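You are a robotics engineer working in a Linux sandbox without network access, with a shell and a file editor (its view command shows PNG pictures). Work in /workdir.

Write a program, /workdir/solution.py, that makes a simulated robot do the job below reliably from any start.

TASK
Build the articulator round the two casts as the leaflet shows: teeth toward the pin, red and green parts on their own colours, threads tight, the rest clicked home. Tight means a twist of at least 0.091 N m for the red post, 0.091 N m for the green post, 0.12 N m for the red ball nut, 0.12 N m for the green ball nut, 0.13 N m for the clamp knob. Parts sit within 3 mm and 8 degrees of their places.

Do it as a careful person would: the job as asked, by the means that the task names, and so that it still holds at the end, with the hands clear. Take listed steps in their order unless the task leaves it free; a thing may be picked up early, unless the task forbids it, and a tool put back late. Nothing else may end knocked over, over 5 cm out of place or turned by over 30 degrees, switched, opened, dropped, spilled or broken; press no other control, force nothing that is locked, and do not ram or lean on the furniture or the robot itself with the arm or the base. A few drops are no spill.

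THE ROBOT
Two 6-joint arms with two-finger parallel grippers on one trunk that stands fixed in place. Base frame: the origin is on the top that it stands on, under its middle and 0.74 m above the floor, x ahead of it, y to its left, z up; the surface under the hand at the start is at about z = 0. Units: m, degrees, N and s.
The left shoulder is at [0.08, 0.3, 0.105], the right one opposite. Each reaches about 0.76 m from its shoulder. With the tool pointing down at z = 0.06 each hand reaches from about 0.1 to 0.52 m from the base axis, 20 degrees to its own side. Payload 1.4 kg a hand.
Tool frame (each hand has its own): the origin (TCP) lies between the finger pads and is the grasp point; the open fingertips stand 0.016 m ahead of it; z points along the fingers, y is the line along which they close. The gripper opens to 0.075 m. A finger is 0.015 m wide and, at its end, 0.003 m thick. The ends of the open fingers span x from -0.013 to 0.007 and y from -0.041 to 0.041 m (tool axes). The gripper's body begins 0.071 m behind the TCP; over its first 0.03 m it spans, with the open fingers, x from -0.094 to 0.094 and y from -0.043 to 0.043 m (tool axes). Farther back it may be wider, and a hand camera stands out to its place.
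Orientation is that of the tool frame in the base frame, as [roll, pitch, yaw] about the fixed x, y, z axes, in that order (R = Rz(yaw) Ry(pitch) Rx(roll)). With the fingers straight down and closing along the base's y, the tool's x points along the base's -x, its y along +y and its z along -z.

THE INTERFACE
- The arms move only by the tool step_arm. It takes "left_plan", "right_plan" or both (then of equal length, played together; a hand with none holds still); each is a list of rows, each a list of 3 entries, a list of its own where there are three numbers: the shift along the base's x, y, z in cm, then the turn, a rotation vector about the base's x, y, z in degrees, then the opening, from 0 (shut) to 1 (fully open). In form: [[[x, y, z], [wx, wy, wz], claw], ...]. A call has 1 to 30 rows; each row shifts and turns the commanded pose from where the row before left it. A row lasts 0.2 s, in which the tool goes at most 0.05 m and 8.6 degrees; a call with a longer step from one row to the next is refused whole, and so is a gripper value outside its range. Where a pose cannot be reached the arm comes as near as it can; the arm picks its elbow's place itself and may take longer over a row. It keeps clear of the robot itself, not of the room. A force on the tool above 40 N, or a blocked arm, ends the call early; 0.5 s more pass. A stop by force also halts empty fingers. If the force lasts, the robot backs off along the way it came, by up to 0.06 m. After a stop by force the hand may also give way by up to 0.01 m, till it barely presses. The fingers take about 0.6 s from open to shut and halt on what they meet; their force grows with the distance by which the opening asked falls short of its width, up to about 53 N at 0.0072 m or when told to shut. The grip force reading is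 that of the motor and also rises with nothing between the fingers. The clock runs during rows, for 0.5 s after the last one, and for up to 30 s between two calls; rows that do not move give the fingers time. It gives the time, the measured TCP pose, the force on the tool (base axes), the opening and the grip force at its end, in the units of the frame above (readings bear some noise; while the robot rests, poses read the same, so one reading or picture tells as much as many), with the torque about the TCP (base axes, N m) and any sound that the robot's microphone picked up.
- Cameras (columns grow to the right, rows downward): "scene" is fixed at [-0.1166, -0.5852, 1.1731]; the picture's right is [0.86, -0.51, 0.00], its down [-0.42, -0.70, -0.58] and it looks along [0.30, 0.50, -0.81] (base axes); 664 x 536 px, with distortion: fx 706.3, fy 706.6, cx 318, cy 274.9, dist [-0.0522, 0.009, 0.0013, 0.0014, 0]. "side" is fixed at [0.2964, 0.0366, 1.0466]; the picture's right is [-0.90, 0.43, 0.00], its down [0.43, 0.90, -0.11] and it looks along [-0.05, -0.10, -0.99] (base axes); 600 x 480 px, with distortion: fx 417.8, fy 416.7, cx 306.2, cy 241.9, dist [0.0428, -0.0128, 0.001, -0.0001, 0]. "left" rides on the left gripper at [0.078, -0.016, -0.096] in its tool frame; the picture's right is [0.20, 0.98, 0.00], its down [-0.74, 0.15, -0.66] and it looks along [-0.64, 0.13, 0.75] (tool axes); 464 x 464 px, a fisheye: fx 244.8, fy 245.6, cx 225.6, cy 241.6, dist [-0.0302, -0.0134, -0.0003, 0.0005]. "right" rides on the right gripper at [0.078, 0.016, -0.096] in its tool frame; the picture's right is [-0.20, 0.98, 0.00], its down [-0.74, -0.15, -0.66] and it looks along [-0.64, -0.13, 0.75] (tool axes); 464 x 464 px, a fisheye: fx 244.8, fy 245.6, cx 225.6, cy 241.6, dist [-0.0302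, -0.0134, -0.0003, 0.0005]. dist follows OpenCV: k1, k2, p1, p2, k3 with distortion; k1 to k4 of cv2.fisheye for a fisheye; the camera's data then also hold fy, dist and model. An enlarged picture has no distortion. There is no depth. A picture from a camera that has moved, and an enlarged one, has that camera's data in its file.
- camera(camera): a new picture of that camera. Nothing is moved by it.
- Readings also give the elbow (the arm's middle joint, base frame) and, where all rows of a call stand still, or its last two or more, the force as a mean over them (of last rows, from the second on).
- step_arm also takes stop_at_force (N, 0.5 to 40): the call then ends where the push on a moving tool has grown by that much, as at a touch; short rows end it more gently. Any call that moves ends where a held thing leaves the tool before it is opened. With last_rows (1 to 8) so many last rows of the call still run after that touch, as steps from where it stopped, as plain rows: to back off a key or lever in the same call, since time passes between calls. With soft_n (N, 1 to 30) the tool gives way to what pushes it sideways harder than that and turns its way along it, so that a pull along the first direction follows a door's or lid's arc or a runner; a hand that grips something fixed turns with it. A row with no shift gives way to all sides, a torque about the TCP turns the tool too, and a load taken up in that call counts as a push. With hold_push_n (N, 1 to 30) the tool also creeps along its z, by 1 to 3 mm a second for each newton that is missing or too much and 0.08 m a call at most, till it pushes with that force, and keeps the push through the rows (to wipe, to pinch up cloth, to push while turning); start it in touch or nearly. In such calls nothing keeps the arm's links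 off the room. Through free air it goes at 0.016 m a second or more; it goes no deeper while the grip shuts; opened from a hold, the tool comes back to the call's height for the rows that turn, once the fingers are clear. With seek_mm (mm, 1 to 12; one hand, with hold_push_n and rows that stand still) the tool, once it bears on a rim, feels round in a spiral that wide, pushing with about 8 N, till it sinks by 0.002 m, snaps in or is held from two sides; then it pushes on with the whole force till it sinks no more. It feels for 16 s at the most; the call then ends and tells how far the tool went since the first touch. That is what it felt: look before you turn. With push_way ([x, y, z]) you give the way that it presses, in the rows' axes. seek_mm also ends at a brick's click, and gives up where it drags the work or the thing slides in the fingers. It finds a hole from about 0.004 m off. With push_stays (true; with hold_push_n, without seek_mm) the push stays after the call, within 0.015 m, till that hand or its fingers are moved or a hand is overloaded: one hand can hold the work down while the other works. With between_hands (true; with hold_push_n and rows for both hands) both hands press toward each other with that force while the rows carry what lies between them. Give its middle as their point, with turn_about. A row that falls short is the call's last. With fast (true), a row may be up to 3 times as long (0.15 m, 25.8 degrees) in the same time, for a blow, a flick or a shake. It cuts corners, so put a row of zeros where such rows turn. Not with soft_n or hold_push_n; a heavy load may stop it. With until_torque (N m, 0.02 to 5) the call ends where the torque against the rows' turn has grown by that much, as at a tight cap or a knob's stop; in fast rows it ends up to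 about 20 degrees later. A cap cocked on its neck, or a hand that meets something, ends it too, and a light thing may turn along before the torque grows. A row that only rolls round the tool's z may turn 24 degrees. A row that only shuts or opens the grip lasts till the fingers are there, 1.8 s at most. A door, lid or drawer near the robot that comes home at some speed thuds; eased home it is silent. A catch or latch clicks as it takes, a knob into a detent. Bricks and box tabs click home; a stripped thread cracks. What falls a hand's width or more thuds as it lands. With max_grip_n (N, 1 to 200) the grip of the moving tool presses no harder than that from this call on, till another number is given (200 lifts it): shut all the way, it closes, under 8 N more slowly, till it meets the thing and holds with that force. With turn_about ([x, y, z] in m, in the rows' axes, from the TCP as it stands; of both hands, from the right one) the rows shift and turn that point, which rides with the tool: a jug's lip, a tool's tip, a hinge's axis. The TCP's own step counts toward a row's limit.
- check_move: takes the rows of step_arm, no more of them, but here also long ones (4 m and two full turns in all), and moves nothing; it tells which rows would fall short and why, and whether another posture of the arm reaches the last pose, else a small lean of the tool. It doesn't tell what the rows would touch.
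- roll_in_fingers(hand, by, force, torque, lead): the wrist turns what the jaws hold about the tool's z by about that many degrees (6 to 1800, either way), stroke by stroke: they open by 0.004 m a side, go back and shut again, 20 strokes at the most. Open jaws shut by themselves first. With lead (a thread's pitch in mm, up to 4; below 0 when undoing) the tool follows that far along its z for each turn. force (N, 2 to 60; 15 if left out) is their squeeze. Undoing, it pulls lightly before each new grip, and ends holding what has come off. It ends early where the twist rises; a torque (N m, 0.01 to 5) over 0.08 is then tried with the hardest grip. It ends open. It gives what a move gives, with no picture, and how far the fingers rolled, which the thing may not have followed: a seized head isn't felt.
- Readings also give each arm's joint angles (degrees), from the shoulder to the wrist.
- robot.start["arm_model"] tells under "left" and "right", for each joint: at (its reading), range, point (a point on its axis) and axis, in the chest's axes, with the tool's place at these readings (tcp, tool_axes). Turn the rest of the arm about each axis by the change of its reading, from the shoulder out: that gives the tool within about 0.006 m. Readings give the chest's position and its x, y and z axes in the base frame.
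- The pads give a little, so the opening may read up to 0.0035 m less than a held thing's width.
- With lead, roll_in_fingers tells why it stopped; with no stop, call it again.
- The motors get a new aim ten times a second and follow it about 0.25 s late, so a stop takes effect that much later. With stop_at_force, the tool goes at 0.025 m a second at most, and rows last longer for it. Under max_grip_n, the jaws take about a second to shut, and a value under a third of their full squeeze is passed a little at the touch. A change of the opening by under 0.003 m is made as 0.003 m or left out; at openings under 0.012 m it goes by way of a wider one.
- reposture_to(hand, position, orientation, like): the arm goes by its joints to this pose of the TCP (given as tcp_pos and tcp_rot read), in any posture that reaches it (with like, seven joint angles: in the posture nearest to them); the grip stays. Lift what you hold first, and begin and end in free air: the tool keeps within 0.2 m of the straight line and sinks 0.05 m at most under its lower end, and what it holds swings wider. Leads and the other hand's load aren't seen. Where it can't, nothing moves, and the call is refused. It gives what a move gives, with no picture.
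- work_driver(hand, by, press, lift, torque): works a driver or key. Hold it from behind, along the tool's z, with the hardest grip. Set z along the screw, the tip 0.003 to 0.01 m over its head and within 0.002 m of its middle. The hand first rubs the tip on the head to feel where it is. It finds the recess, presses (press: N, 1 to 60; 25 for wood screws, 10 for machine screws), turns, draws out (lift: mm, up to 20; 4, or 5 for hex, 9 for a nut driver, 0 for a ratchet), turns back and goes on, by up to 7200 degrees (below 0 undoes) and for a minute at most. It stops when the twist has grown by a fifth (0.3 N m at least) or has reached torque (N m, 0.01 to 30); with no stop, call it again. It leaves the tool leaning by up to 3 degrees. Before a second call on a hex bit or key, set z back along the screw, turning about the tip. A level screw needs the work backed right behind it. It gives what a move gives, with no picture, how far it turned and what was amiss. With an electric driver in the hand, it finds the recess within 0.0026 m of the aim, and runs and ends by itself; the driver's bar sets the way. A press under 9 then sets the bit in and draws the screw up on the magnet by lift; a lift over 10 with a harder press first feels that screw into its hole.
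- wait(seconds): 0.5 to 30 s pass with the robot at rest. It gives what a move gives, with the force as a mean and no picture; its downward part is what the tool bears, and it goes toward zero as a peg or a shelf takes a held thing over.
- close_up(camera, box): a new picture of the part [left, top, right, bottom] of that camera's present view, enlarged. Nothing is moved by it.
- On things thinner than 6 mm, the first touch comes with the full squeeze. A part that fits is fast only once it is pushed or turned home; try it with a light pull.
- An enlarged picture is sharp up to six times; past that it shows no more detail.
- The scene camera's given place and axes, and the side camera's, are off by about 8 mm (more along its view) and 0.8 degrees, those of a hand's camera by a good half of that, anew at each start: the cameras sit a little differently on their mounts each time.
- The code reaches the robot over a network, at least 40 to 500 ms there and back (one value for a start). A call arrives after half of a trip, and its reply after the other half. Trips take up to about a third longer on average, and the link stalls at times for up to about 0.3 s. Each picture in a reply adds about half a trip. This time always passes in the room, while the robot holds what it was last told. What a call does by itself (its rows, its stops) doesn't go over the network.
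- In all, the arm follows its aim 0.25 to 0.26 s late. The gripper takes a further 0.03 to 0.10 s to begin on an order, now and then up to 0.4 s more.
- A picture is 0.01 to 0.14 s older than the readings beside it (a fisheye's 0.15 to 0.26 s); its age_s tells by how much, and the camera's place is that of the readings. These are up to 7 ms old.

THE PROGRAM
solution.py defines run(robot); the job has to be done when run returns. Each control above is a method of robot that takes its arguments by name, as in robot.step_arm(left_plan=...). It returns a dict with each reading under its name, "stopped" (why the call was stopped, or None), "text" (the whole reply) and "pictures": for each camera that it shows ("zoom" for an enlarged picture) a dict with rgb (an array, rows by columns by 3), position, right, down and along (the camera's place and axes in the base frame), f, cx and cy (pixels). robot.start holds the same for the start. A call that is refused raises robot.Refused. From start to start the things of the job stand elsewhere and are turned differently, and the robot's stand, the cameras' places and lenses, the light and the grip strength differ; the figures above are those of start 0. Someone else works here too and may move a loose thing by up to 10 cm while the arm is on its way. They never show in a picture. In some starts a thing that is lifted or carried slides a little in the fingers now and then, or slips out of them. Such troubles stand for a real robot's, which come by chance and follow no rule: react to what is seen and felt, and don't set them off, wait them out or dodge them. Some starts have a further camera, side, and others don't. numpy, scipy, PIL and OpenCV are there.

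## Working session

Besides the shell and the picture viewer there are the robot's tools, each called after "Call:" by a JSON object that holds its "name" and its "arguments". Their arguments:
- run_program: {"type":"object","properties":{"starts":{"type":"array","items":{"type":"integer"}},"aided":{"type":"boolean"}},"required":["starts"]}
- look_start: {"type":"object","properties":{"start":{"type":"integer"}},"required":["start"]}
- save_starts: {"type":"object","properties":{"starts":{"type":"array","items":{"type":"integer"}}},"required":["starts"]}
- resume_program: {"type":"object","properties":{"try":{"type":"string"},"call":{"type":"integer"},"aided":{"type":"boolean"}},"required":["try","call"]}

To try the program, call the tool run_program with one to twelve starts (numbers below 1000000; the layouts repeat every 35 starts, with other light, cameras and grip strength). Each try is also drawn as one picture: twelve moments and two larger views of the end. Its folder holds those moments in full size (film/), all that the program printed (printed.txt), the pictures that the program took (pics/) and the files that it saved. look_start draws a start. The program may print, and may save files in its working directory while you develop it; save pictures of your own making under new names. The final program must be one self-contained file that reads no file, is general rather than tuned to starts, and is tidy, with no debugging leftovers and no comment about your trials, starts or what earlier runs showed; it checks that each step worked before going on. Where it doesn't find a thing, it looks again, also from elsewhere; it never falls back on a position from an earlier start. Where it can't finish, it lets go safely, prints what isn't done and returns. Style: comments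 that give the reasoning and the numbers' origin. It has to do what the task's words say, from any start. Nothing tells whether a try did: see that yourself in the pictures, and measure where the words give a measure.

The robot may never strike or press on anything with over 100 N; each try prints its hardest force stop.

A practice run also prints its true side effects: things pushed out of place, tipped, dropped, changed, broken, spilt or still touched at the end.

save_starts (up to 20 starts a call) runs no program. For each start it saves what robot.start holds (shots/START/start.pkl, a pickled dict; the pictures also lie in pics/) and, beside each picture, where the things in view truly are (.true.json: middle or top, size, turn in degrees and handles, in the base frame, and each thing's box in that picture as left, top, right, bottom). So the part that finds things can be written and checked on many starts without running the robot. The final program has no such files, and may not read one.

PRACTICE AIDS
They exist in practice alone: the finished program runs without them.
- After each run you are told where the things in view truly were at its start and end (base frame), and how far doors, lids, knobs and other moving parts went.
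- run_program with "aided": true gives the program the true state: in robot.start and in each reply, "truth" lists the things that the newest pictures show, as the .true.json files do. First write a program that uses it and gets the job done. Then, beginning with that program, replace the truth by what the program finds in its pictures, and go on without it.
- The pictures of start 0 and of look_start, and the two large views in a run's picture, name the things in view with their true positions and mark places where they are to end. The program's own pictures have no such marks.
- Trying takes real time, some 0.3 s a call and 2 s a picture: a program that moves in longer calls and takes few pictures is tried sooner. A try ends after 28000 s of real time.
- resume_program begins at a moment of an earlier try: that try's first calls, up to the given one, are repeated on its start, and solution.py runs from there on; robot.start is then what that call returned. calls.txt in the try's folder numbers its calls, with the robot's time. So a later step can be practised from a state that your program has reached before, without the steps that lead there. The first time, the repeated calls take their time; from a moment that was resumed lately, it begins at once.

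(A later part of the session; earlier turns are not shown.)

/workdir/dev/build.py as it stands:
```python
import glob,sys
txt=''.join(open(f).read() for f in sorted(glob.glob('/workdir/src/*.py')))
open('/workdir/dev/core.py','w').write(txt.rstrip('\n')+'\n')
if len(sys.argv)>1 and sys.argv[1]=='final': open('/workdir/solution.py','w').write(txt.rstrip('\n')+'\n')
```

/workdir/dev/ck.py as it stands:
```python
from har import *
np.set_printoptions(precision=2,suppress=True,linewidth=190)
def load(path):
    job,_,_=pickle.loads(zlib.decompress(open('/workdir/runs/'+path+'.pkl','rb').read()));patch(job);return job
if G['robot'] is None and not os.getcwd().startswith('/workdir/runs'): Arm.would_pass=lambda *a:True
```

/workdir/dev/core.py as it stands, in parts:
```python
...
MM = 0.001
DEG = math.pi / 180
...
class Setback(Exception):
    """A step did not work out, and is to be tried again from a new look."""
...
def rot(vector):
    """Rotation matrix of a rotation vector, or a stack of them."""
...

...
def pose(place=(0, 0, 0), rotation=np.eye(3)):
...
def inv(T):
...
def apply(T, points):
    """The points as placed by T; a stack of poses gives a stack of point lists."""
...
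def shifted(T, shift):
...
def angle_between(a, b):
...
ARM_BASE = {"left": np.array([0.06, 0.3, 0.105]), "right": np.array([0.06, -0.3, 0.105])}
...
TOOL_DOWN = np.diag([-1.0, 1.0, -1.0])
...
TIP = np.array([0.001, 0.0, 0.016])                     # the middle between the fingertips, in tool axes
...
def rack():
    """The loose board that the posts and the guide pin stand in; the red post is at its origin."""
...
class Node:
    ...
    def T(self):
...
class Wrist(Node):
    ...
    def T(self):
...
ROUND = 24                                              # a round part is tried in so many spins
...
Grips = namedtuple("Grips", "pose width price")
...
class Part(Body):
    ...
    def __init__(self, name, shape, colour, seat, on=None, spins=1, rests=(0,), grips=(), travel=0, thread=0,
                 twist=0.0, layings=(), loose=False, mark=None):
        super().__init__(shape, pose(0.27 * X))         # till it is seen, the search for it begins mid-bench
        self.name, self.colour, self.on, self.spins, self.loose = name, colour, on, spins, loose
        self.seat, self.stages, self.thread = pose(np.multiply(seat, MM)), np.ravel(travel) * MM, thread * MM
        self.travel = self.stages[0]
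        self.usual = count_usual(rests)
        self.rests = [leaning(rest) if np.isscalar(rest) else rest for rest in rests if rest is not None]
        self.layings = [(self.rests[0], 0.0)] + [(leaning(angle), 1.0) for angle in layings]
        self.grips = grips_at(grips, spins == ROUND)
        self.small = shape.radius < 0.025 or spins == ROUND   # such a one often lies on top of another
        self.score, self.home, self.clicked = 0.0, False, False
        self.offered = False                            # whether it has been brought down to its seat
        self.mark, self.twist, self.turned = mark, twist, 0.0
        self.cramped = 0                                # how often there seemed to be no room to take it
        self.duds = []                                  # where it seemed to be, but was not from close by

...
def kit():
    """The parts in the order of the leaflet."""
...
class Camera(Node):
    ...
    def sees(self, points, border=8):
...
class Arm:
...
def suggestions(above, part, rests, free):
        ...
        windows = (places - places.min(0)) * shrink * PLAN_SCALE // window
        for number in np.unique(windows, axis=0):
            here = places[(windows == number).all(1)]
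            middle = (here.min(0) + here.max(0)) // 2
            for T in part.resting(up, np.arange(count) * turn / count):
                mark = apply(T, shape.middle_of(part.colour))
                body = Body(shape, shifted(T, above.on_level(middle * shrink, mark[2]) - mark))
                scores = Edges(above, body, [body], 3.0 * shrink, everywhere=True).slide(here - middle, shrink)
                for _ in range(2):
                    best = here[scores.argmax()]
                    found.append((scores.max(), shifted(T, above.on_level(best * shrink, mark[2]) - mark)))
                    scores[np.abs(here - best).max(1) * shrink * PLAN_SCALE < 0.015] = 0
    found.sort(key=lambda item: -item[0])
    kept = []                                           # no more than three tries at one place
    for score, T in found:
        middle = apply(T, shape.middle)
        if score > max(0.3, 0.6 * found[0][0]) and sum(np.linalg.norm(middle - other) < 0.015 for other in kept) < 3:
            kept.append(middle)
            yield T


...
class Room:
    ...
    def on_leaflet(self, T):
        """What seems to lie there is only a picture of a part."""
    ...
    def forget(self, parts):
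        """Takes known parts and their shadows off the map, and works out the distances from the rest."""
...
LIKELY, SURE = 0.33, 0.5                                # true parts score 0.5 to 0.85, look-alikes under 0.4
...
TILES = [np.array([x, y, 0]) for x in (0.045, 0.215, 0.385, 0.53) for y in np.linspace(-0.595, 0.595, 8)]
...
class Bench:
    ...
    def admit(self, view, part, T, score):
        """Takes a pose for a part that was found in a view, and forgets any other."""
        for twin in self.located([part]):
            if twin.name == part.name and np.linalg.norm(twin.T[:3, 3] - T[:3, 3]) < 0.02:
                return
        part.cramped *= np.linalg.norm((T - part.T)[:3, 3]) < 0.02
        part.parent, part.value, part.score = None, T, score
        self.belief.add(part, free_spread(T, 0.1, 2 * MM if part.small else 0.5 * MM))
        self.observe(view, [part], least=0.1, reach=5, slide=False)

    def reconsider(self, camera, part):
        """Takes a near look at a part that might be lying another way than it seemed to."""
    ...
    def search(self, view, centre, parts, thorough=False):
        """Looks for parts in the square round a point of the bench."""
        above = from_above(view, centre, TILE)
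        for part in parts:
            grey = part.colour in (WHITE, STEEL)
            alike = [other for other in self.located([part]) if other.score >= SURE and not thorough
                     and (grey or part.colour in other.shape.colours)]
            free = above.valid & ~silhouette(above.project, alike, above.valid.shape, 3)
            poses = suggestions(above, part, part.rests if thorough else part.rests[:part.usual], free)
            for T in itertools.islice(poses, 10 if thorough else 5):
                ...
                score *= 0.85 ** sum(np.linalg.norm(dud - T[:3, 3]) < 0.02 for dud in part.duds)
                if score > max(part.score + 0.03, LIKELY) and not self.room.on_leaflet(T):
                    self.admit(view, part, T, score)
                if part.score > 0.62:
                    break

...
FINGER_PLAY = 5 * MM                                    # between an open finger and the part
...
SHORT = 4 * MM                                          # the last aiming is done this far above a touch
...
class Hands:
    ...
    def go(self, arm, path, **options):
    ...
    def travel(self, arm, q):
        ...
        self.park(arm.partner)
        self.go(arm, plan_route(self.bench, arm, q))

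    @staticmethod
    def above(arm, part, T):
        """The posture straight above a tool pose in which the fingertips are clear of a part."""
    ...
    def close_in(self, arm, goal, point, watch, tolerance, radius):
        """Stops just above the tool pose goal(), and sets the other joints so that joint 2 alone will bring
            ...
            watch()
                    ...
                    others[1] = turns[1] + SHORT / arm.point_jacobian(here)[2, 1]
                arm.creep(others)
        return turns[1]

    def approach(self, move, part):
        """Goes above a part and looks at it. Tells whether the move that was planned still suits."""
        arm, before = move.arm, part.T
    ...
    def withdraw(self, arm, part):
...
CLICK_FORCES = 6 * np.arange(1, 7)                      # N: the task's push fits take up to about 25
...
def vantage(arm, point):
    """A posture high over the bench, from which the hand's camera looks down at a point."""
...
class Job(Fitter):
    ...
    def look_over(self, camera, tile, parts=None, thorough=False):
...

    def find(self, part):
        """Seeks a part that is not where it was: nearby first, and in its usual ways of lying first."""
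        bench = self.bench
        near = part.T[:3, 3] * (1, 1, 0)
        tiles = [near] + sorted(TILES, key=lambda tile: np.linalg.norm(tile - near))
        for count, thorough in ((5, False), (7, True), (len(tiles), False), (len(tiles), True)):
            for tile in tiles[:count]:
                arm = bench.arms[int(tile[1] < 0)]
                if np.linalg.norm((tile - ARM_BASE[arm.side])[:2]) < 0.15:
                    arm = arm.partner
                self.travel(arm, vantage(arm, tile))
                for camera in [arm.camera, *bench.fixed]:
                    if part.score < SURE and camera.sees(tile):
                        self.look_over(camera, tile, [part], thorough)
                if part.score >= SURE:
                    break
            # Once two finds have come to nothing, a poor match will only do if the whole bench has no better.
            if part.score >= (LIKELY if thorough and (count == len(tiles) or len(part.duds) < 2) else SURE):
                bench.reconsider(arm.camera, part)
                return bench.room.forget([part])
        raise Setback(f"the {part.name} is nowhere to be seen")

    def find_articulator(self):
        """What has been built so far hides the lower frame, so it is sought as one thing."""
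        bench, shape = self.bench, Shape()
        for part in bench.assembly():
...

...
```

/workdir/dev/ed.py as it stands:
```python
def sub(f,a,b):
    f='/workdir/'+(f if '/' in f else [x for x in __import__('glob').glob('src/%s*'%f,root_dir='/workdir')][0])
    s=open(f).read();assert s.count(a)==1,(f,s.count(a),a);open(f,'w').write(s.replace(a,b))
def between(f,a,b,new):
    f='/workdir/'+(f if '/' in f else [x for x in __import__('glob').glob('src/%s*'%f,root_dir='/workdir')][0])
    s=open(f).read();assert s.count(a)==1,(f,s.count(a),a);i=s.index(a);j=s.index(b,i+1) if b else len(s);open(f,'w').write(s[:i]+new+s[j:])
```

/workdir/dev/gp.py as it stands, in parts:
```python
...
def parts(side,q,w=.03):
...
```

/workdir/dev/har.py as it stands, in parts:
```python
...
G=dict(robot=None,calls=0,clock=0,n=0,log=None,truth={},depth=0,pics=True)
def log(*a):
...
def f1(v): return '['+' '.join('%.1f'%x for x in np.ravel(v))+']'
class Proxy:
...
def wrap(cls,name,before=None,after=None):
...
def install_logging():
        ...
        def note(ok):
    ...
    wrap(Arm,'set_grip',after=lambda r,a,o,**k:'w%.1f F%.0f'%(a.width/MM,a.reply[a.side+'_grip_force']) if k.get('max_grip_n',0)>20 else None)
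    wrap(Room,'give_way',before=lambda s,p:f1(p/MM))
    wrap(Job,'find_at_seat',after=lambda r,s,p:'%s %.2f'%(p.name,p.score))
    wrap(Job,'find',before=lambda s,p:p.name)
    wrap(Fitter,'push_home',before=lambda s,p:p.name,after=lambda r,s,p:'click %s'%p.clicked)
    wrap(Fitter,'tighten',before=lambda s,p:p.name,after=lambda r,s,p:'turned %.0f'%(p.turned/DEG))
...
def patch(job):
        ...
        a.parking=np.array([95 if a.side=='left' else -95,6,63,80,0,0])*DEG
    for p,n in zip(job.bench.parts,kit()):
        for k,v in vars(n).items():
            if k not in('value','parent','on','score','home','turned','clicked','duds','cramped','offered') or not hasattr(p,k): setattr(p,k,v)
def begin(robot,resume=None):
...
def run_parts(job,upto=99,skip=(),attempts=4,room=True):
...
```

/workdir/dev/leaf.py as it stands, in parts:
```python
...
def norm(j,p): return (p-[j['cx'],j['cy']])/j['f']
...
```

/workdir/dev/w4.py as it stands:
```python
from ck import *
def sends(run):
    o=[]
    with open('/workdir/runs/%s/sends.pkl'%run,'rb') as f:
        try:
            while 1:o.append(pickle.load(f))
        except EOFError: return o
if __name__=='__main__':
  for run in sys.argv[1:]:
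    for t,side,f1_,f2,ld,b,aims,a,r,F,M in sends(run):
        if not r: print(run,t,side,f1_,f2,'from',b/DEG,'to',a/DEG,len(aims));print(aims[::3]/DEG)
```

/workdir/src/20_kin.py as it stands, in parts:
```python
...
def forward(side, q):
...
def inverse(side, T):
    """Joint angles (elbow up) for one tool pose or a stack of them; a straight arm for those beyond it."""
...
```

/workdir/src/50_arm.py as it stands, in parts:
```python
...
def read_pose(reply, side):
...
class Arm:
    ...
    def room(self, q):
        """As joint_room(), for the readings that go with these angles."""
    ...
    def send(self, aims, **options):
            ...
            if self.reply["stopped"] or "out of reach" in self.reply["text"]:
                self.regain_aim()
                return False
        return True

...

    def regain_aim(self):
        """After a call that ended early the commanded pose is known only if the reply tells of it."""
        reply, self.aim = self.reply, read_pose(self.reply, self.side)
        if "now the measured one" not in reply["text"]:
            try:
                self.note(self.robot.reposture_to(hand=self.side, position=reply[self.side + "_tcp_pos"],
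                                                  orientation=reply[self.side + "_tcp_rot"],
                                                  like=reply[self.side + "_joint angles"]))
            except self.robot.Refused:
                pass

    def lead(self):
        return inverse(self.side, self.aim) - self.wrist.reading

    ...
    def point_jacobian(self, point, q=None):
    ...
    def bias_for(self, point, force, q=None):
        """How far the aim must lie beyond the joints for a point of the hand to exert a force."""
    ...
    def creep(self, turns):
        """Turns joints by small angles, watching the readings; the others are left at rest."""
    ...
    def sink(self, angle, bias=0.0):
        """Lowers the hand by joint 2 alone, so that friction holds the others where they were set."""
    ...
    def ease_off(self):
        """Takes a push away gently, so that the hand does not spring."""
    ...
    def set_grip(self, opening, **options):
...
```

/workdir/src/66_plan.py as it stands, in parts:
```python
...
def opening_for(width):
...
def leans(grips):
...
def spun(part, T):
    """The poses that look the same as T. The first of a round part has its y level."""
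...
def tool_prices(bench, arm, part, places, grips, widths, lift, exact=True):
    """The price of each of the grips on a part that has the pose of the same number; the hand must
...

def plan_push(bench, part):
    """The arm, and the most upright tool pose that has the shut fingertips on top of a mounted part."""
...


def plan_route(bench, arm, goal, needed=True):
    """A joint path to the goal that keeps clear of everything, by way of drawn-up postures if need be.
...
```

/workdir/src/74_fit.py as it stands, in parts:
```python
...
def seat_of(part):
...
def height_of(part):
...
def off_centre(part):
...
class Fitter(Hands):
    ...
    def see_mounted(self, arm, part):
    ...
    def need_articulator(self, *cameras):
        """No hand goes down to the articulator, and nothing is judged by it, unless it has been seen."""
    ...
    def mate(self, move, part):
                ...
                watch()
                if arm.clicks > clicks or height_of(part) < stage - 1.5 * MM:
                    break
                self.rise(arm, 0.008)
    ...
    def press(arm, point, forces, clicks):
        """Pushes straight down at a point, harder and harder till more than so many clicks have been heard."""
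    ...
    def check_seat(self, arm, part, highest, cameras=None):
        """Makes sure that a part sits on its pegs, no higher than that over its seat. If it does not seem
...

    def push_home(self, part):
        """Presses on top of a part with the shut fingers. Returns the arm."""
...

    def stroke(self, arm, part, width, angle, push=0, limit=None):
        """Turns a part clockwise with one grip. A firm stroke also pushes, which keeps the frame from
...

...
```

```bash
cd /workdir/dev; cat > pr.py <<'E'
from w4 import *
import re
for run in sys.argv[1:]:
    L=open('/workdir/runs/%s/log.txt'%run).read().split('\n')
    marks=[(float(l[:7]),l.split('=====')[1].strip()) for l in L if '=====' in l]
    snaps=[float(l[:7]) for l in L if 'heard: snap' in l]
    prev=None;line=''
    for t,side,f1_,f2,ld,b,aims,a,r,F,M in sends(run):
        if f1_=='press':
            if prev is None or prev[0]!='press':
                if line: print(line)
                p0=apply(forward(side,b),TIP);T=forward(side,b)
                line='%s %s %s %s tilt%.0f q%s\n   '%(run,[m for tt,m in marks if tt<=t][-1],side,'held' if ld else 'push',angle_between(T[:3,2],-Z)/DEG,(b/DEG).round().astype(int))
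            d=(apply(forward(side,a),TIP)-p0)/MM
            line+=' F(%.0f %.0f %.0f)d(%.1f %.1f %.1f)%s'%(*F,*d,' SNAP' if any(abs(t-s)<0.05 for s in snaps) else '' if r else ' STOP')
        prev=(f1_,)
    print(line)
E
python3 pr.py 038_start100 038_start36 038_start55 038_start69 038_start86 037_start58 037_start62 032_start21
```

```text
038_start100 pin table left push tilt5 q[-25   1 123  59  -3   3]
    F(-4 3 6)d(0.1 -0.2 -0.1) F(-2 -0 12)d(0.5 -0.2 -0.6) F(-4 -0 18)d(0.3 -0.4 -1.5) SNAP
038_start100 support pin left push tilt6 q[-15  13  79  83  -2  -1]
    F(-5 2 4)d(0.1 -0.2 -0.2) F(-5 2 10)d(-2.9 0.8 -1.3) F(-4 2 17)d(-3.6 0.5 -2.1) F(-3 -0 25)d(-3.4 1.6 -4.1) F(-4 1 29)d(-3.7 1.6 -6.9) F(-6 1 35)d(-3.5 1.5 -7.3)
038_start100 support pin left push tilt6 q[-15  13  79  83  -3  -2]
    F(-6 1 4)d(-0.3 0.3 -0.2) F(-5 2 11)d(-2.9 0.4 -1.2) F(-5 1 18)d(-3.0 0.5 -1.7) F(-2 1 23)d(-2.5 0.1 -4.7) F(-6 1 28)d(-3.2 0.0 -6.5) F(-4 2 37)d(-2.9 -0.4 -6.9)
038_start100 joint cap left push tilt6 q[-6 12 87 76 -4 -7]
    F(-6 2 3)d(0.0 -0.0 -0.3) F(-4 1 11)d(-0.3 0.2 -1.0) F(-4 0 18)d(0.4 0.5 -2.1) SNAP
038_start100 joint cap left held tilt4 q[ -12    8   95   76    4 -108]
    F(1 0 7)d(-0.0 1.1 -0.6) F(-2 0 11)d(-0.6 0.9 -1.2) F(1 0 19)d(-1.4 1.5 -2.7) SNAP
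038_start36 pin table left held tilt4 q[-72   4 121  59   0  49]
    F(-0 3 6)d(-0.2 -0.4 -0.2) F(-1 4 11)d(-0.4 -0.3 -1.0) F(-2 3 15)d(-1.2 -0.6 -2.0) SNAP
038_start36 support pin right push tilt11 q[67 15 74 80  1 -6]
    F(-1 -2 7)d(-0.0 -0.1 -0.3) F(-1 -3 12)d(-1.5 -3.0 -2.1) F(-2 -3 18)d(-1.7 -3.4 -3.0) F(-2 -3 23)d(-2.1 -3.0 -4.6) F(-1 -3 28)d(-2.4 -3.4 -8.8) F(-3 -6 33)d(-2.1 -3.0 -9.7)
038_start36 support pin right push tilt11 q[66 15 75 79  0 -7]
    F(-0 -2 6)d(-0.1 -0.0 -0.3) F(-0 -2 11)d(-0.1 -0.2 -1.2) F(-0 -1 17)d(-1.9 -3.9 -3.3) F(-0 -3 22)d(-1.8 -4.0 -4.1) F(-1 -2 26)d(-2.3 -4.3 -8.9) F(-1 -3 33)d(-2.3 -4.1 -9.7)
038_start36 joint cap left held tilt14 q[ -41   13   91   76   14 -101]
    F(-3 2 6)d(0.5 0.6 -0.6) F(-2 3 12)d(0.7 0.9 -1.6) F(-2 2 18)d(0.6 1.4 -3.1) SNAP
038_start36 joint cap right held tilt14 q[ 89   4 100  76  14 -78]
    F(-0 -2 6)d(-0.6 0.1 -0.5) F(-2 -2 11)d(-1.1 0.5 -1.4) F(-1 -4 16)d(-1.9 0.9 -3.0) SNAP
038_start55 pin table right held tilt4 q[ 72  17 104  55  -2   3]
    F(-2 -7 6)d(-0.3 0.4 -0.4) F(-1 -6 14)d(-0.2 0.3 -1.7) F(-2 -5 18)d(0.1 -0.1 -2.8) SNAP
038_start55 support pin right push tilt9 q[53 20 69 82 -1  5]
    F(-4 -6 3)d(-1.1 -0.3 -0.8) F(-5 -5 8)d(-1.7 -1.7 -2.3) F(-5 -5 14)d(-1.1 -2.6 -3.7) F(-4 -5 22)d(-0.6 -1.0 -5.0) SNAP
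038_start55 joint cap right held tilt2 q[  61   23   74   82   -2 -110]
    F(-4 -8 3)d(-0.3 0.1 -0.7) F(-3 -7 12)d(-1.0 0.5 -2.5) F(-2 -2 20)d(-1.4 1.0 -4.6) SNAP
038_start55 joint cap right held tilt2 q[ 39   4  98  76   0 104]
    F(-3 -3 5)d(0.2 -0.4 -0.4) F(-3 -2 11)d(0.4 -0.9 -1.8) F(-4 -4 15)d(-0.5 -0.8 -3.6) SNAP
038_start69 pin table left push tilt3 q[-53  10 112  60   2 -99]
    F(-0 2 7)d(0.2 0.2 -0.4) F(-0 0 12)d(0.5 0.6 -1.1) F(0 1 20)d(0.7 0.8 -2.5) SNAP
038_start69 support pin left push tilt13 q[-46  21  68  78   2  -2]
    F(-2 2 5)d(-0.1 0.1 -0.4) F(-0 1 14)d(-1.0 0.7 -0.9) F(-3 2 18)d(-3.1 2.5 -2.1) F(-3 1 22)d(-3.9 3.6 -6.3) F(-2 3 28)d(-4.3 3.4 -8.0) F(-1 2 4)d(-3.3 2.8 -0.3) STOP
038_start69 support pin left push tilt13 q[-46  21  68  78   2  -2]
    F(-4 4 8)d(-0.1 0.0 -0.3) F(-4 5 13)d(-3.3 2.9 -1.7) F(-2 2 22)d(-3.7 2.9 -2.7) F(-3 4 27)d(-3.9 3.5 -7.6) F(-5 5 33)d(-3.9 3.7 -8.4) F(-1 2 4)d(-3.3 3.1 0.0) STOP
038_start69 joint cap left push tilt5 q[-40  22  74  80   2   4]
    F(-5 5 8)d(-0.3 0.0 -0.5) F(-3 3 15)d(-0.2 -0.0 -1.7) SNAP
038_start69 joint cap right held tilt3 q[47 32 62 83  0  0]
    F(4 6 17)d(-0.1 0.3 -1.0) SNAP
038_start86 pin table left push tilt2 q[-47   0 123  57   2  -1]
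    F(-2 1 8)d(-0.0 -0.2 -0.1) F(0 -0 15)d(-0.0 -0.2 -0.5) F(0 0 20)d(-0.1 -0.7 -1.8) SNAP
038_start86 support pin left push tilt7 q[-32   9  83  81   1  -1]
    F(3 -2 11)d(-0.4 -0.4 -0.3) F(0 -0 14)d(-3.9 1.4 -1.5) F(1 -1 23)d(-4.2 1.1 -1.9) F(-1 0 25)d(-4.9 1.7 -4.5) F(0 -1 31)d(-4.8 1.5 -6.5) F(-4 4 34)d(-4.6 1.2 -7.5)
038_start86 support pin left push tilt6 q[-31  10  83  81   1  -1]
    F(-1 1 8)d(-0.2 -0.5 -0.4) F(1 -0 15)d(-3.4 1.4 -1.7) F(-2 2 18)d(-3.2 1.5 -2.2) F(-1 1 24)d(-3.1 1.4 -4.8) F(-1 1 30)d(-4.2 1.2 -6.9) F(-3 3 35)d(-4.2 1.0 -7.3)
038_start86 joint cap left push tilt6 q[-21   7  93  75   1  -5]
    F(-0 -1 8)d(-0.0 0.0 -0.3) F(-2 0 12)d(-0.5 -0.3 -1.5) F(-3 1 19)d(-0.4 -0.3 -1.9) F(-1 -1 24)d(-0.8 0.0 -4.9) F(-4 2 30)d(-0.8 0.5 -7.0) SNAP
038_start86 joint cap left push tilt6 q[-38  16  82  76   1  -7]
    F(2 -2 11)d(-0.3 0.1 -0.5) F(2 -2 16)d(-0.5 -0.0 -1.2) F(2 -2 22)d(-0.6 0.6 -2.7) F(0 0 25)d(-1.1 0.8 -4.5) F(2 -2 33)d(-0.9 0.8 -7.2) F(-1 0 38)d(-1.0 0.7 -7.9)
037_start58 pin table right held tilt4 q[  68   31   84   67    2 -104]
    F(-0 -3 7)d(-0.3 0.0 -0.3) F(-1 -7 12)d(-0.7 -0.7 -1.2) F(0 -3 19)d(-1.1 -0.8 -2.8) SNAP
037_start58 support pin left push tilt7 q[-33  -5  98  80   1   0]
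    F(-2 1 6)d(-0.0 0.0 -0.0) F(-2 1 11)d(-0.1 0.4 -0.8) F(-2 1 16)d(-1.9 1.8 -1.8) F(-1 1 22)d(-2.1 1.5 -3.4) F(-3 1 26)d(-2.5 2.2 -6.1) F(-5 3 32)d(-2.5 2.4 -6.7)
037_start58 support pin left push tilt7 q[-33  -5  98  80   1   0]
    F(-3 1 5)d(-0.1 -0.1 -0.1) F(-3 1 11)d(-1.9 1.1 -1.4) F(-2 2 16)d(-2.0 1.0 -1.9) F(-3 2 21)d(-1.7 1.0 -3.6) F(-4 2 26)d(-1.6 1.4 -5.4) SNAP
037_start58 joint cap left held tilt3 q[-34  -8 111  79   1 -11]
    F(-2 1 8)d(0.4 0.0 -0.3) F(-2 0 13)d(0.7 -0.1 -1.1) F(-3 0 18)d(0.8 0.2 -2.0) SNAP
037_start58 joint cap left held tilt2 q[-35   3 100  78   1  73]
    F(-4 4 4)d(-0.1 -0.7 -0.2) F(-4 3 10)d(-0.1 -1.2 -1.0) F(-4 3 16)d(-0.7 -1.7 -2.6) SNAP
037_start62 pin table left held tilt2 q[-49  13 110  58   2  98]
    F(-3 3 7)d(0.9 -0.0 -0.3) F(-2 2 13)d(0.0 -0.3 -1.5) F(-3 3 18)d(-0.7 -0.5 -2.9) SNAP
037_start62 support pin left push tilt13 q[-49  25  67  81 -12 114]
    F(-6 6 3)d(-0.8 -0.2 -0.6) F(-5 4 11)d(-1.1 0.8 -2.1) F(-1 2 18)d(-2.9 0.5 -4.3) SNAP
037_start62 joint cap left push tilt9 q[ -23   30   65   83    9 -116]
    F(3 -1 12)d(-0.1 1.4 -1.3) F(0 1 15)d(-0.6 3.0 -2.8) F(2 -1 21)d(-2.0 3.1 -5.5) F(0 1 25)d(-2.4 3.4 -10.1) F(-2 2 30)d(-1.9 3.6 -12.4) SNAP
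037_start62 joint cap right held tilt16 q[ 28  33  64  84 -16 108]
    F(-8 -4 5)d(0.5 -0.6 -0.8) F(-7 -3 12)d(0.5 -0.9 -2.4) F(-5 -4 18)d(0.5 -1.1 -3.8) F(-6 -4 24)d(-0.1 -2.2 -10.6)
037_start62 joint cap right push tilt6 q[  48   28   67   82    5 -114]
    F(-3 -4 7)d(-1.6 0.5 -0.6) F(-5 -4 11)d(-2.4 0.1 -2.3) F(-3 -3 18)d(-3.1 0.1 -3.5) F(-4 -5 22)d(-4.5 -0.8 -10.4) SNAP
032_start21 pin table right held tilt8 q[ 53   9 115  50   6  14]
    F(-2 -5 6)d(-0.1 0.1 -0.2) F(-3 -4 11)d(-0.4 0.2 -0.8) F(-2 -3 17)d(-0.7 -0.3 -1.6) SNAP
032_start21 support pin right push tilt13 q[40 18 72 77  0 -8]
    F(-7 -5 3)d(-1.0 -0.5 -0.2) F(-4 -5 13)d(-1.8 -1.0 -1.2) F(-4 -3 20)d(-4.5 -3.5 -2.3) F(-4 -4 25)d(-5.4 -4.1 -7.5) F(-6 -5 31)d(-5.4 -4.1 -8.3) F(0 -2 3)d(-4.9 -3.9 -0.8) STOP
032_start21 support pin right push tilt13 q[40 18 73 77  0 -8]
    F(-6 -4 8)d(-0.3 -0.2 -0.3) F(-2 -4 14)d(-0.5 -0.8 -1.4) SNAP
032_start21 joint cap right push tilt11 q[ 34  15  87  69  -7 107]
    F(2 -0 14)d(-0.1 -1.1 -0.7) F(0 -0 19)d(-0.4 -1.4 -1.7) F(-1 -1 22)d(-2.1 -3.8 -7.0) F(-2 -2 28)d(-2.6 -4.5 -9.1) F(-5 -3 32)d(-2.5 -4.9 -10.0) SNAP
032_start21 joint cap right held tilt4 q[32 24 74 80  3  6]
    F(-6 -3 8)d(0.0 -0.1 -0.2) F(-6 -5 14)d(0.1 -0.1 -1.6) SNAP
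```

```bash
cd /workdir; cat src/22_hand*; cat src/00_head*; cat dev/sol_har.py; grep -n "===== support pin" -B2 runs/038_start{86,100,36,69}/log.txt | grep CHECK
```

```text
# The robot's bulk, as spheres (x, y, z, radius), measured in the fixed cameras' pictures. The big ones
# have a few millimetres to spare, since a degree of error moves them more than it does the fingertips.

# Sections of a finger in mm: tool z, its inner and outer face from the gripping plane, and its heel in x.
FINGER_SECTIONS = np.array([(16, 0, 2.75, -4.5), (2.5, 0, 5.15, -16.8), (-11.3, 0.85, 7.65, -29.3),
                            (-39, 2.5, 19.2, -54.6), (-53, 3.4, 25, -95)])
FINGER_FRONT = 6.5
TIP = np.array([0.001, 0.0, 0.016])                     # the middle between the fingertips, in tool axes


def blade_spheres():
    spheres = []
    for z in (14.6, 12, 8.5, 4, -2, -9, -17, -26, -36, -47):
        inner, outer, heel = (np.interp(-z, -FINGER_SECTIONS[:, 0], FINGER_SECTIONS[:, k]) for k in (1, 2, 3))
        radius = (outer - inner) / 2
        spheres += [(x, inner + radius, z, radius) for x in np.linspace(heel + radius, FINGER_FRONT - radius, 4)]
    return np.array(spheres + [(x, 14, -60, 14) for x in (-83, -63, -43, -23, -3)]) * MM


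BLADE_SPHERES = blade_spheres()
PALM_SPHERES = np.array([(x, y, -78, 16) for x in (-83, -63, -43, -23, -3) for y in (-34, -11, 11, 34)]
                        + [(-44, 0, z, 34) for z in (-105, -130, -166)]) * MM


def placed(T, spheres):
    centres = apply(T, spheres[..., :3])
    return np.concatenate([centres, np.broadcast_to(spheres[..., 3:], centres.shape[:-1] + (1,))], -1)


def batches(items, size):
    return np.array_split(items, len(items) // size + 1)


def gap_between(spheres, others):
    """The least gap from each of a stack of sphere lists to one other list."""
    flat = spheres.reshape(-1, 4)
    gaps = [(cdist(some[:, :3], others[:, :3]) - others[:, 3]).min(1) - some[:, 3] for some in batches(flat, 2000)]
    return np.concatenate(gaps).reshape(spheres.shape[:-1]).min(-1)


def finger_spheres(opening):
    """Both blades in tool axes, for one opening or a stack of them."""
    blade = BLADE_SPHERES + np.multiply.outer(opening, (0, 0.5, 0, 0))[..., None, :]
    return np.concatenate([blade, blade * (1, -1, 1, 1)], -2)


def hand_spheres(side):
    """The palm and the camera in tool axes."""
    way = 1 if side == "right" else -1
    camera = np.array([(85, 16 * way, -105, 23)] + [(x, x / 6 * way, x * 0.3 - 131, 11) for x in (0, 20, 40, 60)]) * MM
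    return np.vstack([PALM_SPHERES, camera])


LINK_SPHERES = [np.linspace((0, 0, 0, 0.047), (0, 0, UPPER_ARM, 0.047), 7),
                np.linspace((-0.058, 0, 0.014, 0.045), (0, 0, FOREARM, 0.04), 7),
                np.array([(0, 0, 0.037, 0.04), (-0.03, 0, WRIST, 0.042), (-0.058, 0, WRIST, 0.042)])]


def link_spheres(side, q):
    """Upper arm, forearm and wrist link, with the motor that stands out from it, in base axes."""
    return np.concatenate([placed(T, spheres) for T, spheres in zip(link_frames(side, q), LINK_SPHERES)], -2)


# The mast between the arms, and the arms' feet with their plates.
STAND_SPHERES = np.array([(-0.33 * z, 0, z, 0.05 if z < 0.1 else 0.03) for z in np.arange(0.02, 0.9, 0.03)]
                         + [(0.06, y, z, 0.05) for y in (-0.3, 0.3) for z in (0.02, 0.06, 0.1)])
PLATE_SPHERES = np.array([(x, y + d, 0, 0.022) for x in (0.035, 0.06, 0.085) for y in (-0.3, 0.3)
                          for d in np.linspace(-0.085, 0.085, 7)])
# The robot treats them as thicker: this shape was fitted, to about 6 mm, to the poses that check_move refuses.
KEEP_OUT = np.array([(-0.33 * z, 0, z, 0.041) for z in np.arange(0.05, 0.7, 0.03)]
                    + [(-0.004, 0, z, 0.054) for z in (0.01, 0.04)]
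                    + [(0.06, y + d, 0.025, 0.05) for y in (-0.3, 0.3) for d in np.linspace(-0.071, 0.071, 7)]
                    + [(0.06, y, z, 0.047) for y in (-0.3, 0.3) for z in (0.05, 0.07)])
"""Builds the dental articulator of the leaflet with two soft arms."""
import contextlib
import itertools
import math
import re
from collections import namedtuple

import cv2
import numpy as np
from scipy import ndimage
from scipy.spatial import ConvexHull
from scipy.spatial.distance import cdist
from scipy.spatial.transform import Rotation

MM = 0.001
DEG = math.pi / 180
X, Y, Z = np.eye(3)


class Setback(Exception):
    """A step did not work out, and is to be tried again from a new look."""

import sys; sys.path.insert(0,'/workdir/dev')
from har import *
def run(robot):
    run_parts(begin(robot), 99, attempts=6, room=True)
runs/038_start86/log.txt-1507-2716.4 CHECKPOINT 14 call 2054 cpu 231
runs/038_start100/log.txt-1321-2419.1 CHECKPOINT 14 call 1881 cpu 229
runs/038_start36/log.txt-1424-2726.3 CHECKPOINT 14 call 1994 cpu 253
runs/038_start69/log.txt-1782-3275.1 CHECKPOINT 14 call 2351 cpu 312
```

```bash
cd /workdir/dev; python3 - <<'E'
import sys;sys.path.insert(0,'/workdir/dev')
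from ed import *
sub('50','''                self.regain_aim()
                return False
''','''                self.aim = read_pose(self.reply, self.side)
                if "now the measured one" not in self.reply["text"]:
                    self.regain_aim()
                return False
''')
between('50','    def regain_aim','    def lead(','''    def regain_aim(self):
        """Makes the commanded pose the measured one. It is not known after a call that fell short, and in a
        long move it may wander off the sum of the rows by 10 mm, which would spoil all fine moves."""
        reply, side = self.reply, self.side
        with contextlib.suppress(self.robot.Refused):
            self.note(self.robot.reposture_to(hand=side, position=reply[side + "_tcp_pos"],
                                              orientation=reply[side + "_tcp_rot"], like=reply[side + "_joint angles"]))
            self.aim = read_pose(reply, side)

''')
sub('70','''        self.go(arm, plan_route(self.bench, arm, q))

''','''        self.go(arm, plan_route(self.bench, arm, q))
        arm.regain_aim()

''')
sub('70','''                arm.creep(others)
        return turns[1]
''','''                arm.creep(others)
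        if np.linalg.norm(step[:2]) > 5 * MM:
            raise Setback("the hand does not go where it is aimed")
        return turns[1]
''')
sub('74','''                if arm.clicks > clicks or height_of(part) < stage - 1.5 * MM:
''','''                if arm.clicks > clicks or height_of(part) < stage - 1.5 * MM and off_centre(part) < 5 * MM:
''')
between('66','def plan_push','def plan_route','''def plan_push(bench, part, gripping):
    """The arm, tool pose (in the part's axes) and opening for pushing on a mounted part, as upright as may
    be: with the fingers round it if gripping is wished, else with the shut fingertips on top of it."""
    axes = rot(np.outer(np.array([-30, -22, -14, -6, 6, 14, 22, 30]) * DEG, Y)) @ TOOL_DOWN
    # The lower edge of the fingertips, 5 mm from their middle, has to come on the axis, or it cocks the part.
    edges = axes @ TIP - 5 * MM * np.sign(axes[:, 2:, 0]) * axes[:, :, 0]
    pokes = Grips(pose(part.shape.high[2] * Z - edges, axes), np.full(len(axes), -2 * FINGER_PLAY), np.zeros(len(axes)))
    options = []
    for arm, ways in itertools.product(bench.arms, (part.grips, pokes)):
        for number in np.flatnonzero(leans(ways) < 31 * DEG):
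            tools = spun(part, np.eye(4)) @ ways.pose[number]
            prices = tool_prices(bench, arm, part, np.tile(part.T, (ROUND, 1, 1)), shifted(tools, Z * 6 * MM * (ways is pokes)),
                                 np.full(ROUND, ways.width[number]), SHORT)
            prices += ways.price[number] + (leans(ways)[number] / (10 * DEG)) ** 2 + 10 * (gripping == (ways is pokes))
            options.append((prices.min(), arm, tools[prices.argmin()], float(opening_for(ways.width[number]))))
    price, *best = min(options, key=lambda option: option[0])
    if np.isinf(price):
        raise Setback(f"no hand can push the {part.name}")
    return best


''')
between('74','    def push_home','    def stroke(','''    def push_home(self, part, gripping):
        """Presses a part down till it clicks. Returns the arm."""
        arm, push, opening = plan_push(self.bench, part, gripping)
        arm.opening, push = opening, inv(seat_of(part)) @ part.T @ push
        self.travel(arm, self.above(arm, part, seat_of(part) @ push))
        self.need_articulator(arm.camera, *self.bench.fixed)
        angle = self.close_in(arm, lambda: seat_of(part) @ push, TIP, lambda: self.see_mounted(arm, part), 0.8 * MM, 0.0)
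        clicks, top = arm.clicks, apply(part.T, part.shape.high[2] * Z)
        if opening:
            arm.creep(angle * np.eye(6)[1])
            arm.set_grip(0, max_grip_n=200)
        else:
            arm.sink(angle - 2 * MM / arm.point_jacobian(top)[2, 1], arm.bias_for(top, -3 * Z))
        self.press(arm, top, CLICK_FORCES, clicks)
        arm.ease_off()
        arm.set_grip(opening)
        part.clicked = arm.clicks > clicks
        self.withdraw(arm, part)
        return arm

''')
sub('80','''            for _ in range(2):
                arm = arm if part.clicked else self.push_home(part)
            if not part.clicked:                        # if it is down, it has been clicked home unheard
                self.check_seat(arm, part, 1.5 * MM)
''','''            # A tall part tips under a fingertip and jams, so it is first pressed with the fingers round it.
            for gripping in (part.shape.high[2] > 0.02, False, True, False):
                arm = arm if part.clicked else self.push_home(part, gripping)
            if not part.clicked:                        # till it has clicked, it stands over 1 mm too high
                self.check_seat(arm, part, 0.6 * MM)
''')
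# finding
sub('38','''        self.score, self.home, self.clicked = 0.0, False, False
''','''        self.score = self.best_score = 0.0              # how well it shows where it is taken to be, and has shown
        self.home = self.clicked = False
''')
sub('64','''        part.cramped *= np.linalg.norm((T - part.T)[:3, 3]) < 0.02
        part.parent, part.value, part.score = None, T, score
''','''        stayed = np.linalg.norm((T - part.T)[:3, 3]) < 0.02
        part.cramped, part.best_score = part.cramped * stayed, max(part.best_score * stayed, score)
        part.parent, part.value, part.score = None, T, score
''')
sub('64','''                if score > max(part.score + 0.03, LIKELY) and not self.room.on_leaflet(T):
''','''                # A few poor views of the part must not let a look-alike elsewhere take its place.
                rival = np.linalg.norm((T - part.T)[:3, 3]) > 0.02
                if score > max(part.score + 0.03, LIKELY, rival * (part.best_score - 0.07)) and not self.room.on_leaflet(T):
''')
between('80','    def find(self','    def find_articulator','''    def find(self, part):
        """Seeks a part that is not where it was: nearby first, and in its usual ways of lying first. The
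        more finds have come to nothing, the better a match must be to cut the search short."""
        bench, part.best_score = self.bench, 0.0
        near, enough = part.T[:3, 3].clip(TILES[0], TILES[-1]), SURE + 0.07 * max(len(part.duds) - 1, 0)
        tiles = [near] + sorted(TILES, key=lambda tile: np.linalg.norm(tile - near))
        for count, thorough, least in ((5, False, enough), (7, True, LIKELY if len(part.duds) < 2 else enough),
                                       (len(tiles), False, SURE), (len(tiles), True, LIKELY)):
            for tile in tiles[:count]:
                arm = bench.arms[int(tile[1] < 0)]
                if np.linalg.norm((tile - ARM_BASE[arm.side])[:2]) < 0.15:
                    arm = arm.partner
                self.travel(arm, vantage(arm, tile))
                for camera in [arm.camera, *bench.fixed]:
                    if part.score < enough and camera.sees(tile):
                        self.look_over(camera, tile, [part], thorough)
                if part.score >= enough:
                    break
            part.score = max(part.score, part.best_score - 0.07)
            if part.score >= least:
                bench.reconsider(arm.camera, part)
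                return bench.room.forget([part])
        raise Setback(f"the {part.name} is nowhere to be seen")

''')
E
sed -i "s/wrap(Fitter,'push_home',before=lambda s,p:p.name,after=lambda r,s,p:/wrap(Fitter,'push_home',before=lambda s,p,g:'%s %s'%(p.name,g),after=lambda r,s,p,g:/; s/'cramped','offered')/'cramped','offered','best_score')/" har.py
python3 - <<'E'
import re
s=open('/workdir/dev/har.py').read()
s=s.replace("    wrap(Room,'give_way'","    ra=Arm.regain_aim\n    def regain(a):\n        r0,t0,ld=a.wrist.reading,G['clock'],a.lead();ra(a)\n        if np.abs(a.wrist.reading-r0).max()>0.25*DEG or G['clock']-t0>1.6 or np.abs(a.lead()).max()>0.5*DEG: log('regain',a.side,'moved',f1((a.wrist.reading-r0)/DEG),'lead was',f1(ld/DEG),'now',f1(a.lead()/DEG),'%.1fs'%(G['clock']-t0))\n    Arm.regain_aim=regain\n    wrap(Room,'give_way'")
s=s.replace("    for p,n in zip(job.bench.parts,kit()):","    if not hasattr(job.bench.rack,'best_score'): job.bench.rack.best_score=0\n    for p,n in zip(job.bench.parts,kit()):")
open('/workdir/dev/har.py','w').write(s)
E
python3 build.py; python3 lint.py; python3 - <<'E'
from ck import *
for c in ('038_start86/ck_15','038_start100/ck_15','038_start36/ck_15','038_start69/ck_15','038_start69/ck_08','038_start69/ck_16'):
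    job=load(c);B=job.bench;p=B.parts[int(c[-2:])-1]
    for g in (True,False):
        t=time.time();arm,tool,op=plan_push(B,p,g);T=p.T@tool
        print(c,p.name,g,arm.side,op,apply(tool,TIP)/MM,angle_between(T[:3,2],-Z)/DEG,inverse(arm.side,T)/DEG,time.time()-t)
E
grep -n "check_seat = \|push_home s" ../runs/038_start{86,100}/log.txt | tail -12
```

```text
unused local sides lathe 330
unused local side horseshoe 485
unused local k horseshoe 485
unused local uu steps 985
unused local uv steps 985
unused local vv steps 985
unused local tolerance fit 1174
unused local times follow 1391
unused local start sink 1460
unused local rest ease_off 1470
unused local middle look_alikes 1588
unused local turns look_alikes 1588
unused local others reconsider 1824
unused local grey search 1865
unused local tips plan_route 2185
unused local spheres plan_viewpoint 2240
unused local view see 2386
longest line 130
038_start86/ck_15 support pin True left 0.022 [ 0.  0. 10.] 0.3491496964596814 [-22.82   4.06  97.12  79.11   0.19 -96.32] 0.7989318370819092
038_start86/ck_15 support pin False left 0.0 [ 2.43  4.2  41.41] 13.740780309970187 [-31.4    3.83  89.39  73.04   0.25   0.03] 0.7630319595336914
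038_start100/ck_15 support pin True left 0.022 [ 0.  0. 10.] 0.38276892825699216 [-20.87   4.54  96.79  79.04   0.11 111.13] 0.692101001739502
038_start100/ck_15 support pin False left 0.0 [ 1.26  4.69 41.41] 13.621152085911595 [-13.1    6.69  86.5   73.19  -0.21  -1.09] 0.664595365524292
038_start36/ck_15 support pin True right 0.022 [ 0.  0. 10.] 0.5130267074961679 [ 54.96   7.54  93.11  79.65  -0.41 105.46] 1.2234742641448975
038_start36/ck_15 support pin False right 0.0 [-3.52 -3.52 40.72] 5.818319668520672 [63.27 17.35 73.21 83.72 -1.09 -6.15] 1.2388908863067627
038_start69/ck_15 support pin True left 0.022 [-0.41  1.51 10.1 ] 7.128740900287779 [-57.26  17.39  82.82  77.44  -6.73 110.25] 0.912360668182373
038_start69/ck_15 support pin False left 0.0 [ 3.43  3.43 41.41] 13.712370684854752 [-47.77  23.65  64.61  78.03   0.16  -0.45] 0.8930230140686035
038_start69/ck_08 pin table True left 0.038 [0.  0.  1.4] 0.3992485561719366 [-70.8   11.08 113.64  55.51   0.33  96.8 ] 1.2714059352874756
038_start69/ck_08 pin table False left 0.0 [-4.8  -1.29 10.52] 6.196983370750056 [-64.97  26.07  92.79  67.25  -1.01  12.59] 1.2811188697814941
038_start69/ck_16 joint cap True left 0.032 [0.3  0.3  1.33] 7.1932641942862 [-41.47  21.62  76.69  74.58   1.07   6.32] 0.8250076770782471
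038_start69/ck_16 joint cap False left 0.0 [ 4.8  -1.29 11.32] 6.096630335533901 [ -31.87   14.11   86.49   78.32    6.   -104.08] 0.8315701484680176
../runs/038_start100/log.txt:806:1668.6  check_seat = h 1.3
../runs/038_start100/log.txt:898:1786.8  check_seat = h -0.3
../runs/038_start100/log.txt:951:1849.0  check_seat = h -1.0
../runs/038_start100/log.txt:1024:1916.1  check_seat = h 0.9
../runs/038_start100/log.txt:1103:1990.3  check_seat = h 0.1
../runs/038_start100/log.txt:1200:2070.1  check_seat = h 0.2
../runs/038_start100/log.txt:1254:2125.9  check_seat = h 5.9
../runs/038_start100/log.txt:1399:2503.3  check_seat = h 1.4
../runs/038_start100/log.txt:1400:2512.7  push_home support pin
../runs/038_start100/log.txt:1410:2538.8  push_home support pin
../runs/038_start100/log.txt:1429:2565.7  check_seat = h 1.2
../runs/038_start100/log.txt:1728:2904.3  check_seat = h 1.9
```

```bash
cd /workdir; cat > solution.py <<'E'
import sys; sys.path.insert(0,'/workdir/dev')
from har import *
def run(robot):
    run_parts(begin(robot,'/workdir/runs/038_start86/ck_14.pkl'), 99, attempts=6, room=True)
E
sed -n 2052,2056p runs/038_start86/calls.txt
```

```text
2052 2716.5 s close_up
2053 2720.0 s camera
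2054 2720.1 s camera
2055 2724.8 s step_arm
2056 2724.9 s close_up
```

Call:
{"name": "resume_program", "arguments": {"try": "038_start86", "call": 2054, "aided": true}}

```text
start 86: the program ran to its end; ended at 3017 s after 236 calls; force stops 0; side effects: none; picture: runs/039_start86/film.png
truly, at the start (base frame, m): lower articulator frame middle [0.259, 0.14, 0.014], turned -91.0 degrees; black mounting plate middle [0.3, 0.022, 0.007], turned -104.0 degrees; yellow lower cast middle [0.154, 0.301, 0.017], turned -98.0 degrees; blue upper cast middle [0.302, -0.107, 0.021], turned -88.0 degrees; orange mounting plate middle [0.1, -0.035, 0.015], turned -116.0 degrees; cross bar middle [0.426, 0.164, 0.004], turned 35.0 degrees; upper articulator frame middle [0.403, 0.3, 0.01], turned -90.0 degrees; guide pin middle [0.414, -0.154, 0.061], turned -90.0 degrees; pin table middle [0.218, -0.054, 0.005], turned 104.0 degrees; red post middle [0.414, 0.014, 0.05], turned -90.0 degrees; green post middle [0.414, -0.028, 0.05], turned -90.0 degrees; red ball nut middle [0.466, -0.108, 0.009], turned -12.0 degrees; green ball nut middle [0.214, -0.181, 0.009], turned -87.0 degrees; clamp knob middle [0.317, -0.034, 0.007], turned 82.0 degrees; joint cap middle [0.539, -0.198, 0.006], turned 43.0 degrees; joint cap middle [0.481, -0.016, 0.006], turned -100.0 degrees
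truly, at the end (base frame, m): lower articulator frame middle [0.26, 0.141, 0.014], turned -92.0 degrees; black mounting plate middle [0.265, 0.141, 0.023], turned -92.0 degrees; yellow lower cast middle [0.264, 0.141, 0.041], turned -93.0 degrees; blue upper cast middle [0.264, 0.141, 0.077], turned -93.0 degrees; orange mounting plate middle [0.264, 0.141, 0.108], turned -95.0 degrees; cross bar middle [0.32, 0.139, 0.082], turned -92.0 degrees; upper articulator frame middle [0.262, 0.141, 0.111], turned -92.0 degrees; guide pin middle [0.2, 0.143, 0.078], turned -44.0 degrees; pin table middle [0.201, 0.142, 0.021], turned -175.0 degrees; red post middle [0.322, 0.189, 0.056], turned 38.0 degrees; green post middle [0.319, 0.089, 0.056], turned -84.0 degrees; red ball nut middle [0.322, 0.189, 0.098], turned 91.0 degrees; clamp knob middle [0.264, 0.141, 0.121], turned 56.0 degrees; joint cap middle [0.319, 0.089, 0.119], turned 40.0 degrees; joint cap middle [0.323, 0.189, 0.119], turned -92.0 degrees; rest rod middle [0.311, 0.139, 0.134], turned 86.0 degrees
2913 joint cap, attempt 1: no hand can take the joint cap
```

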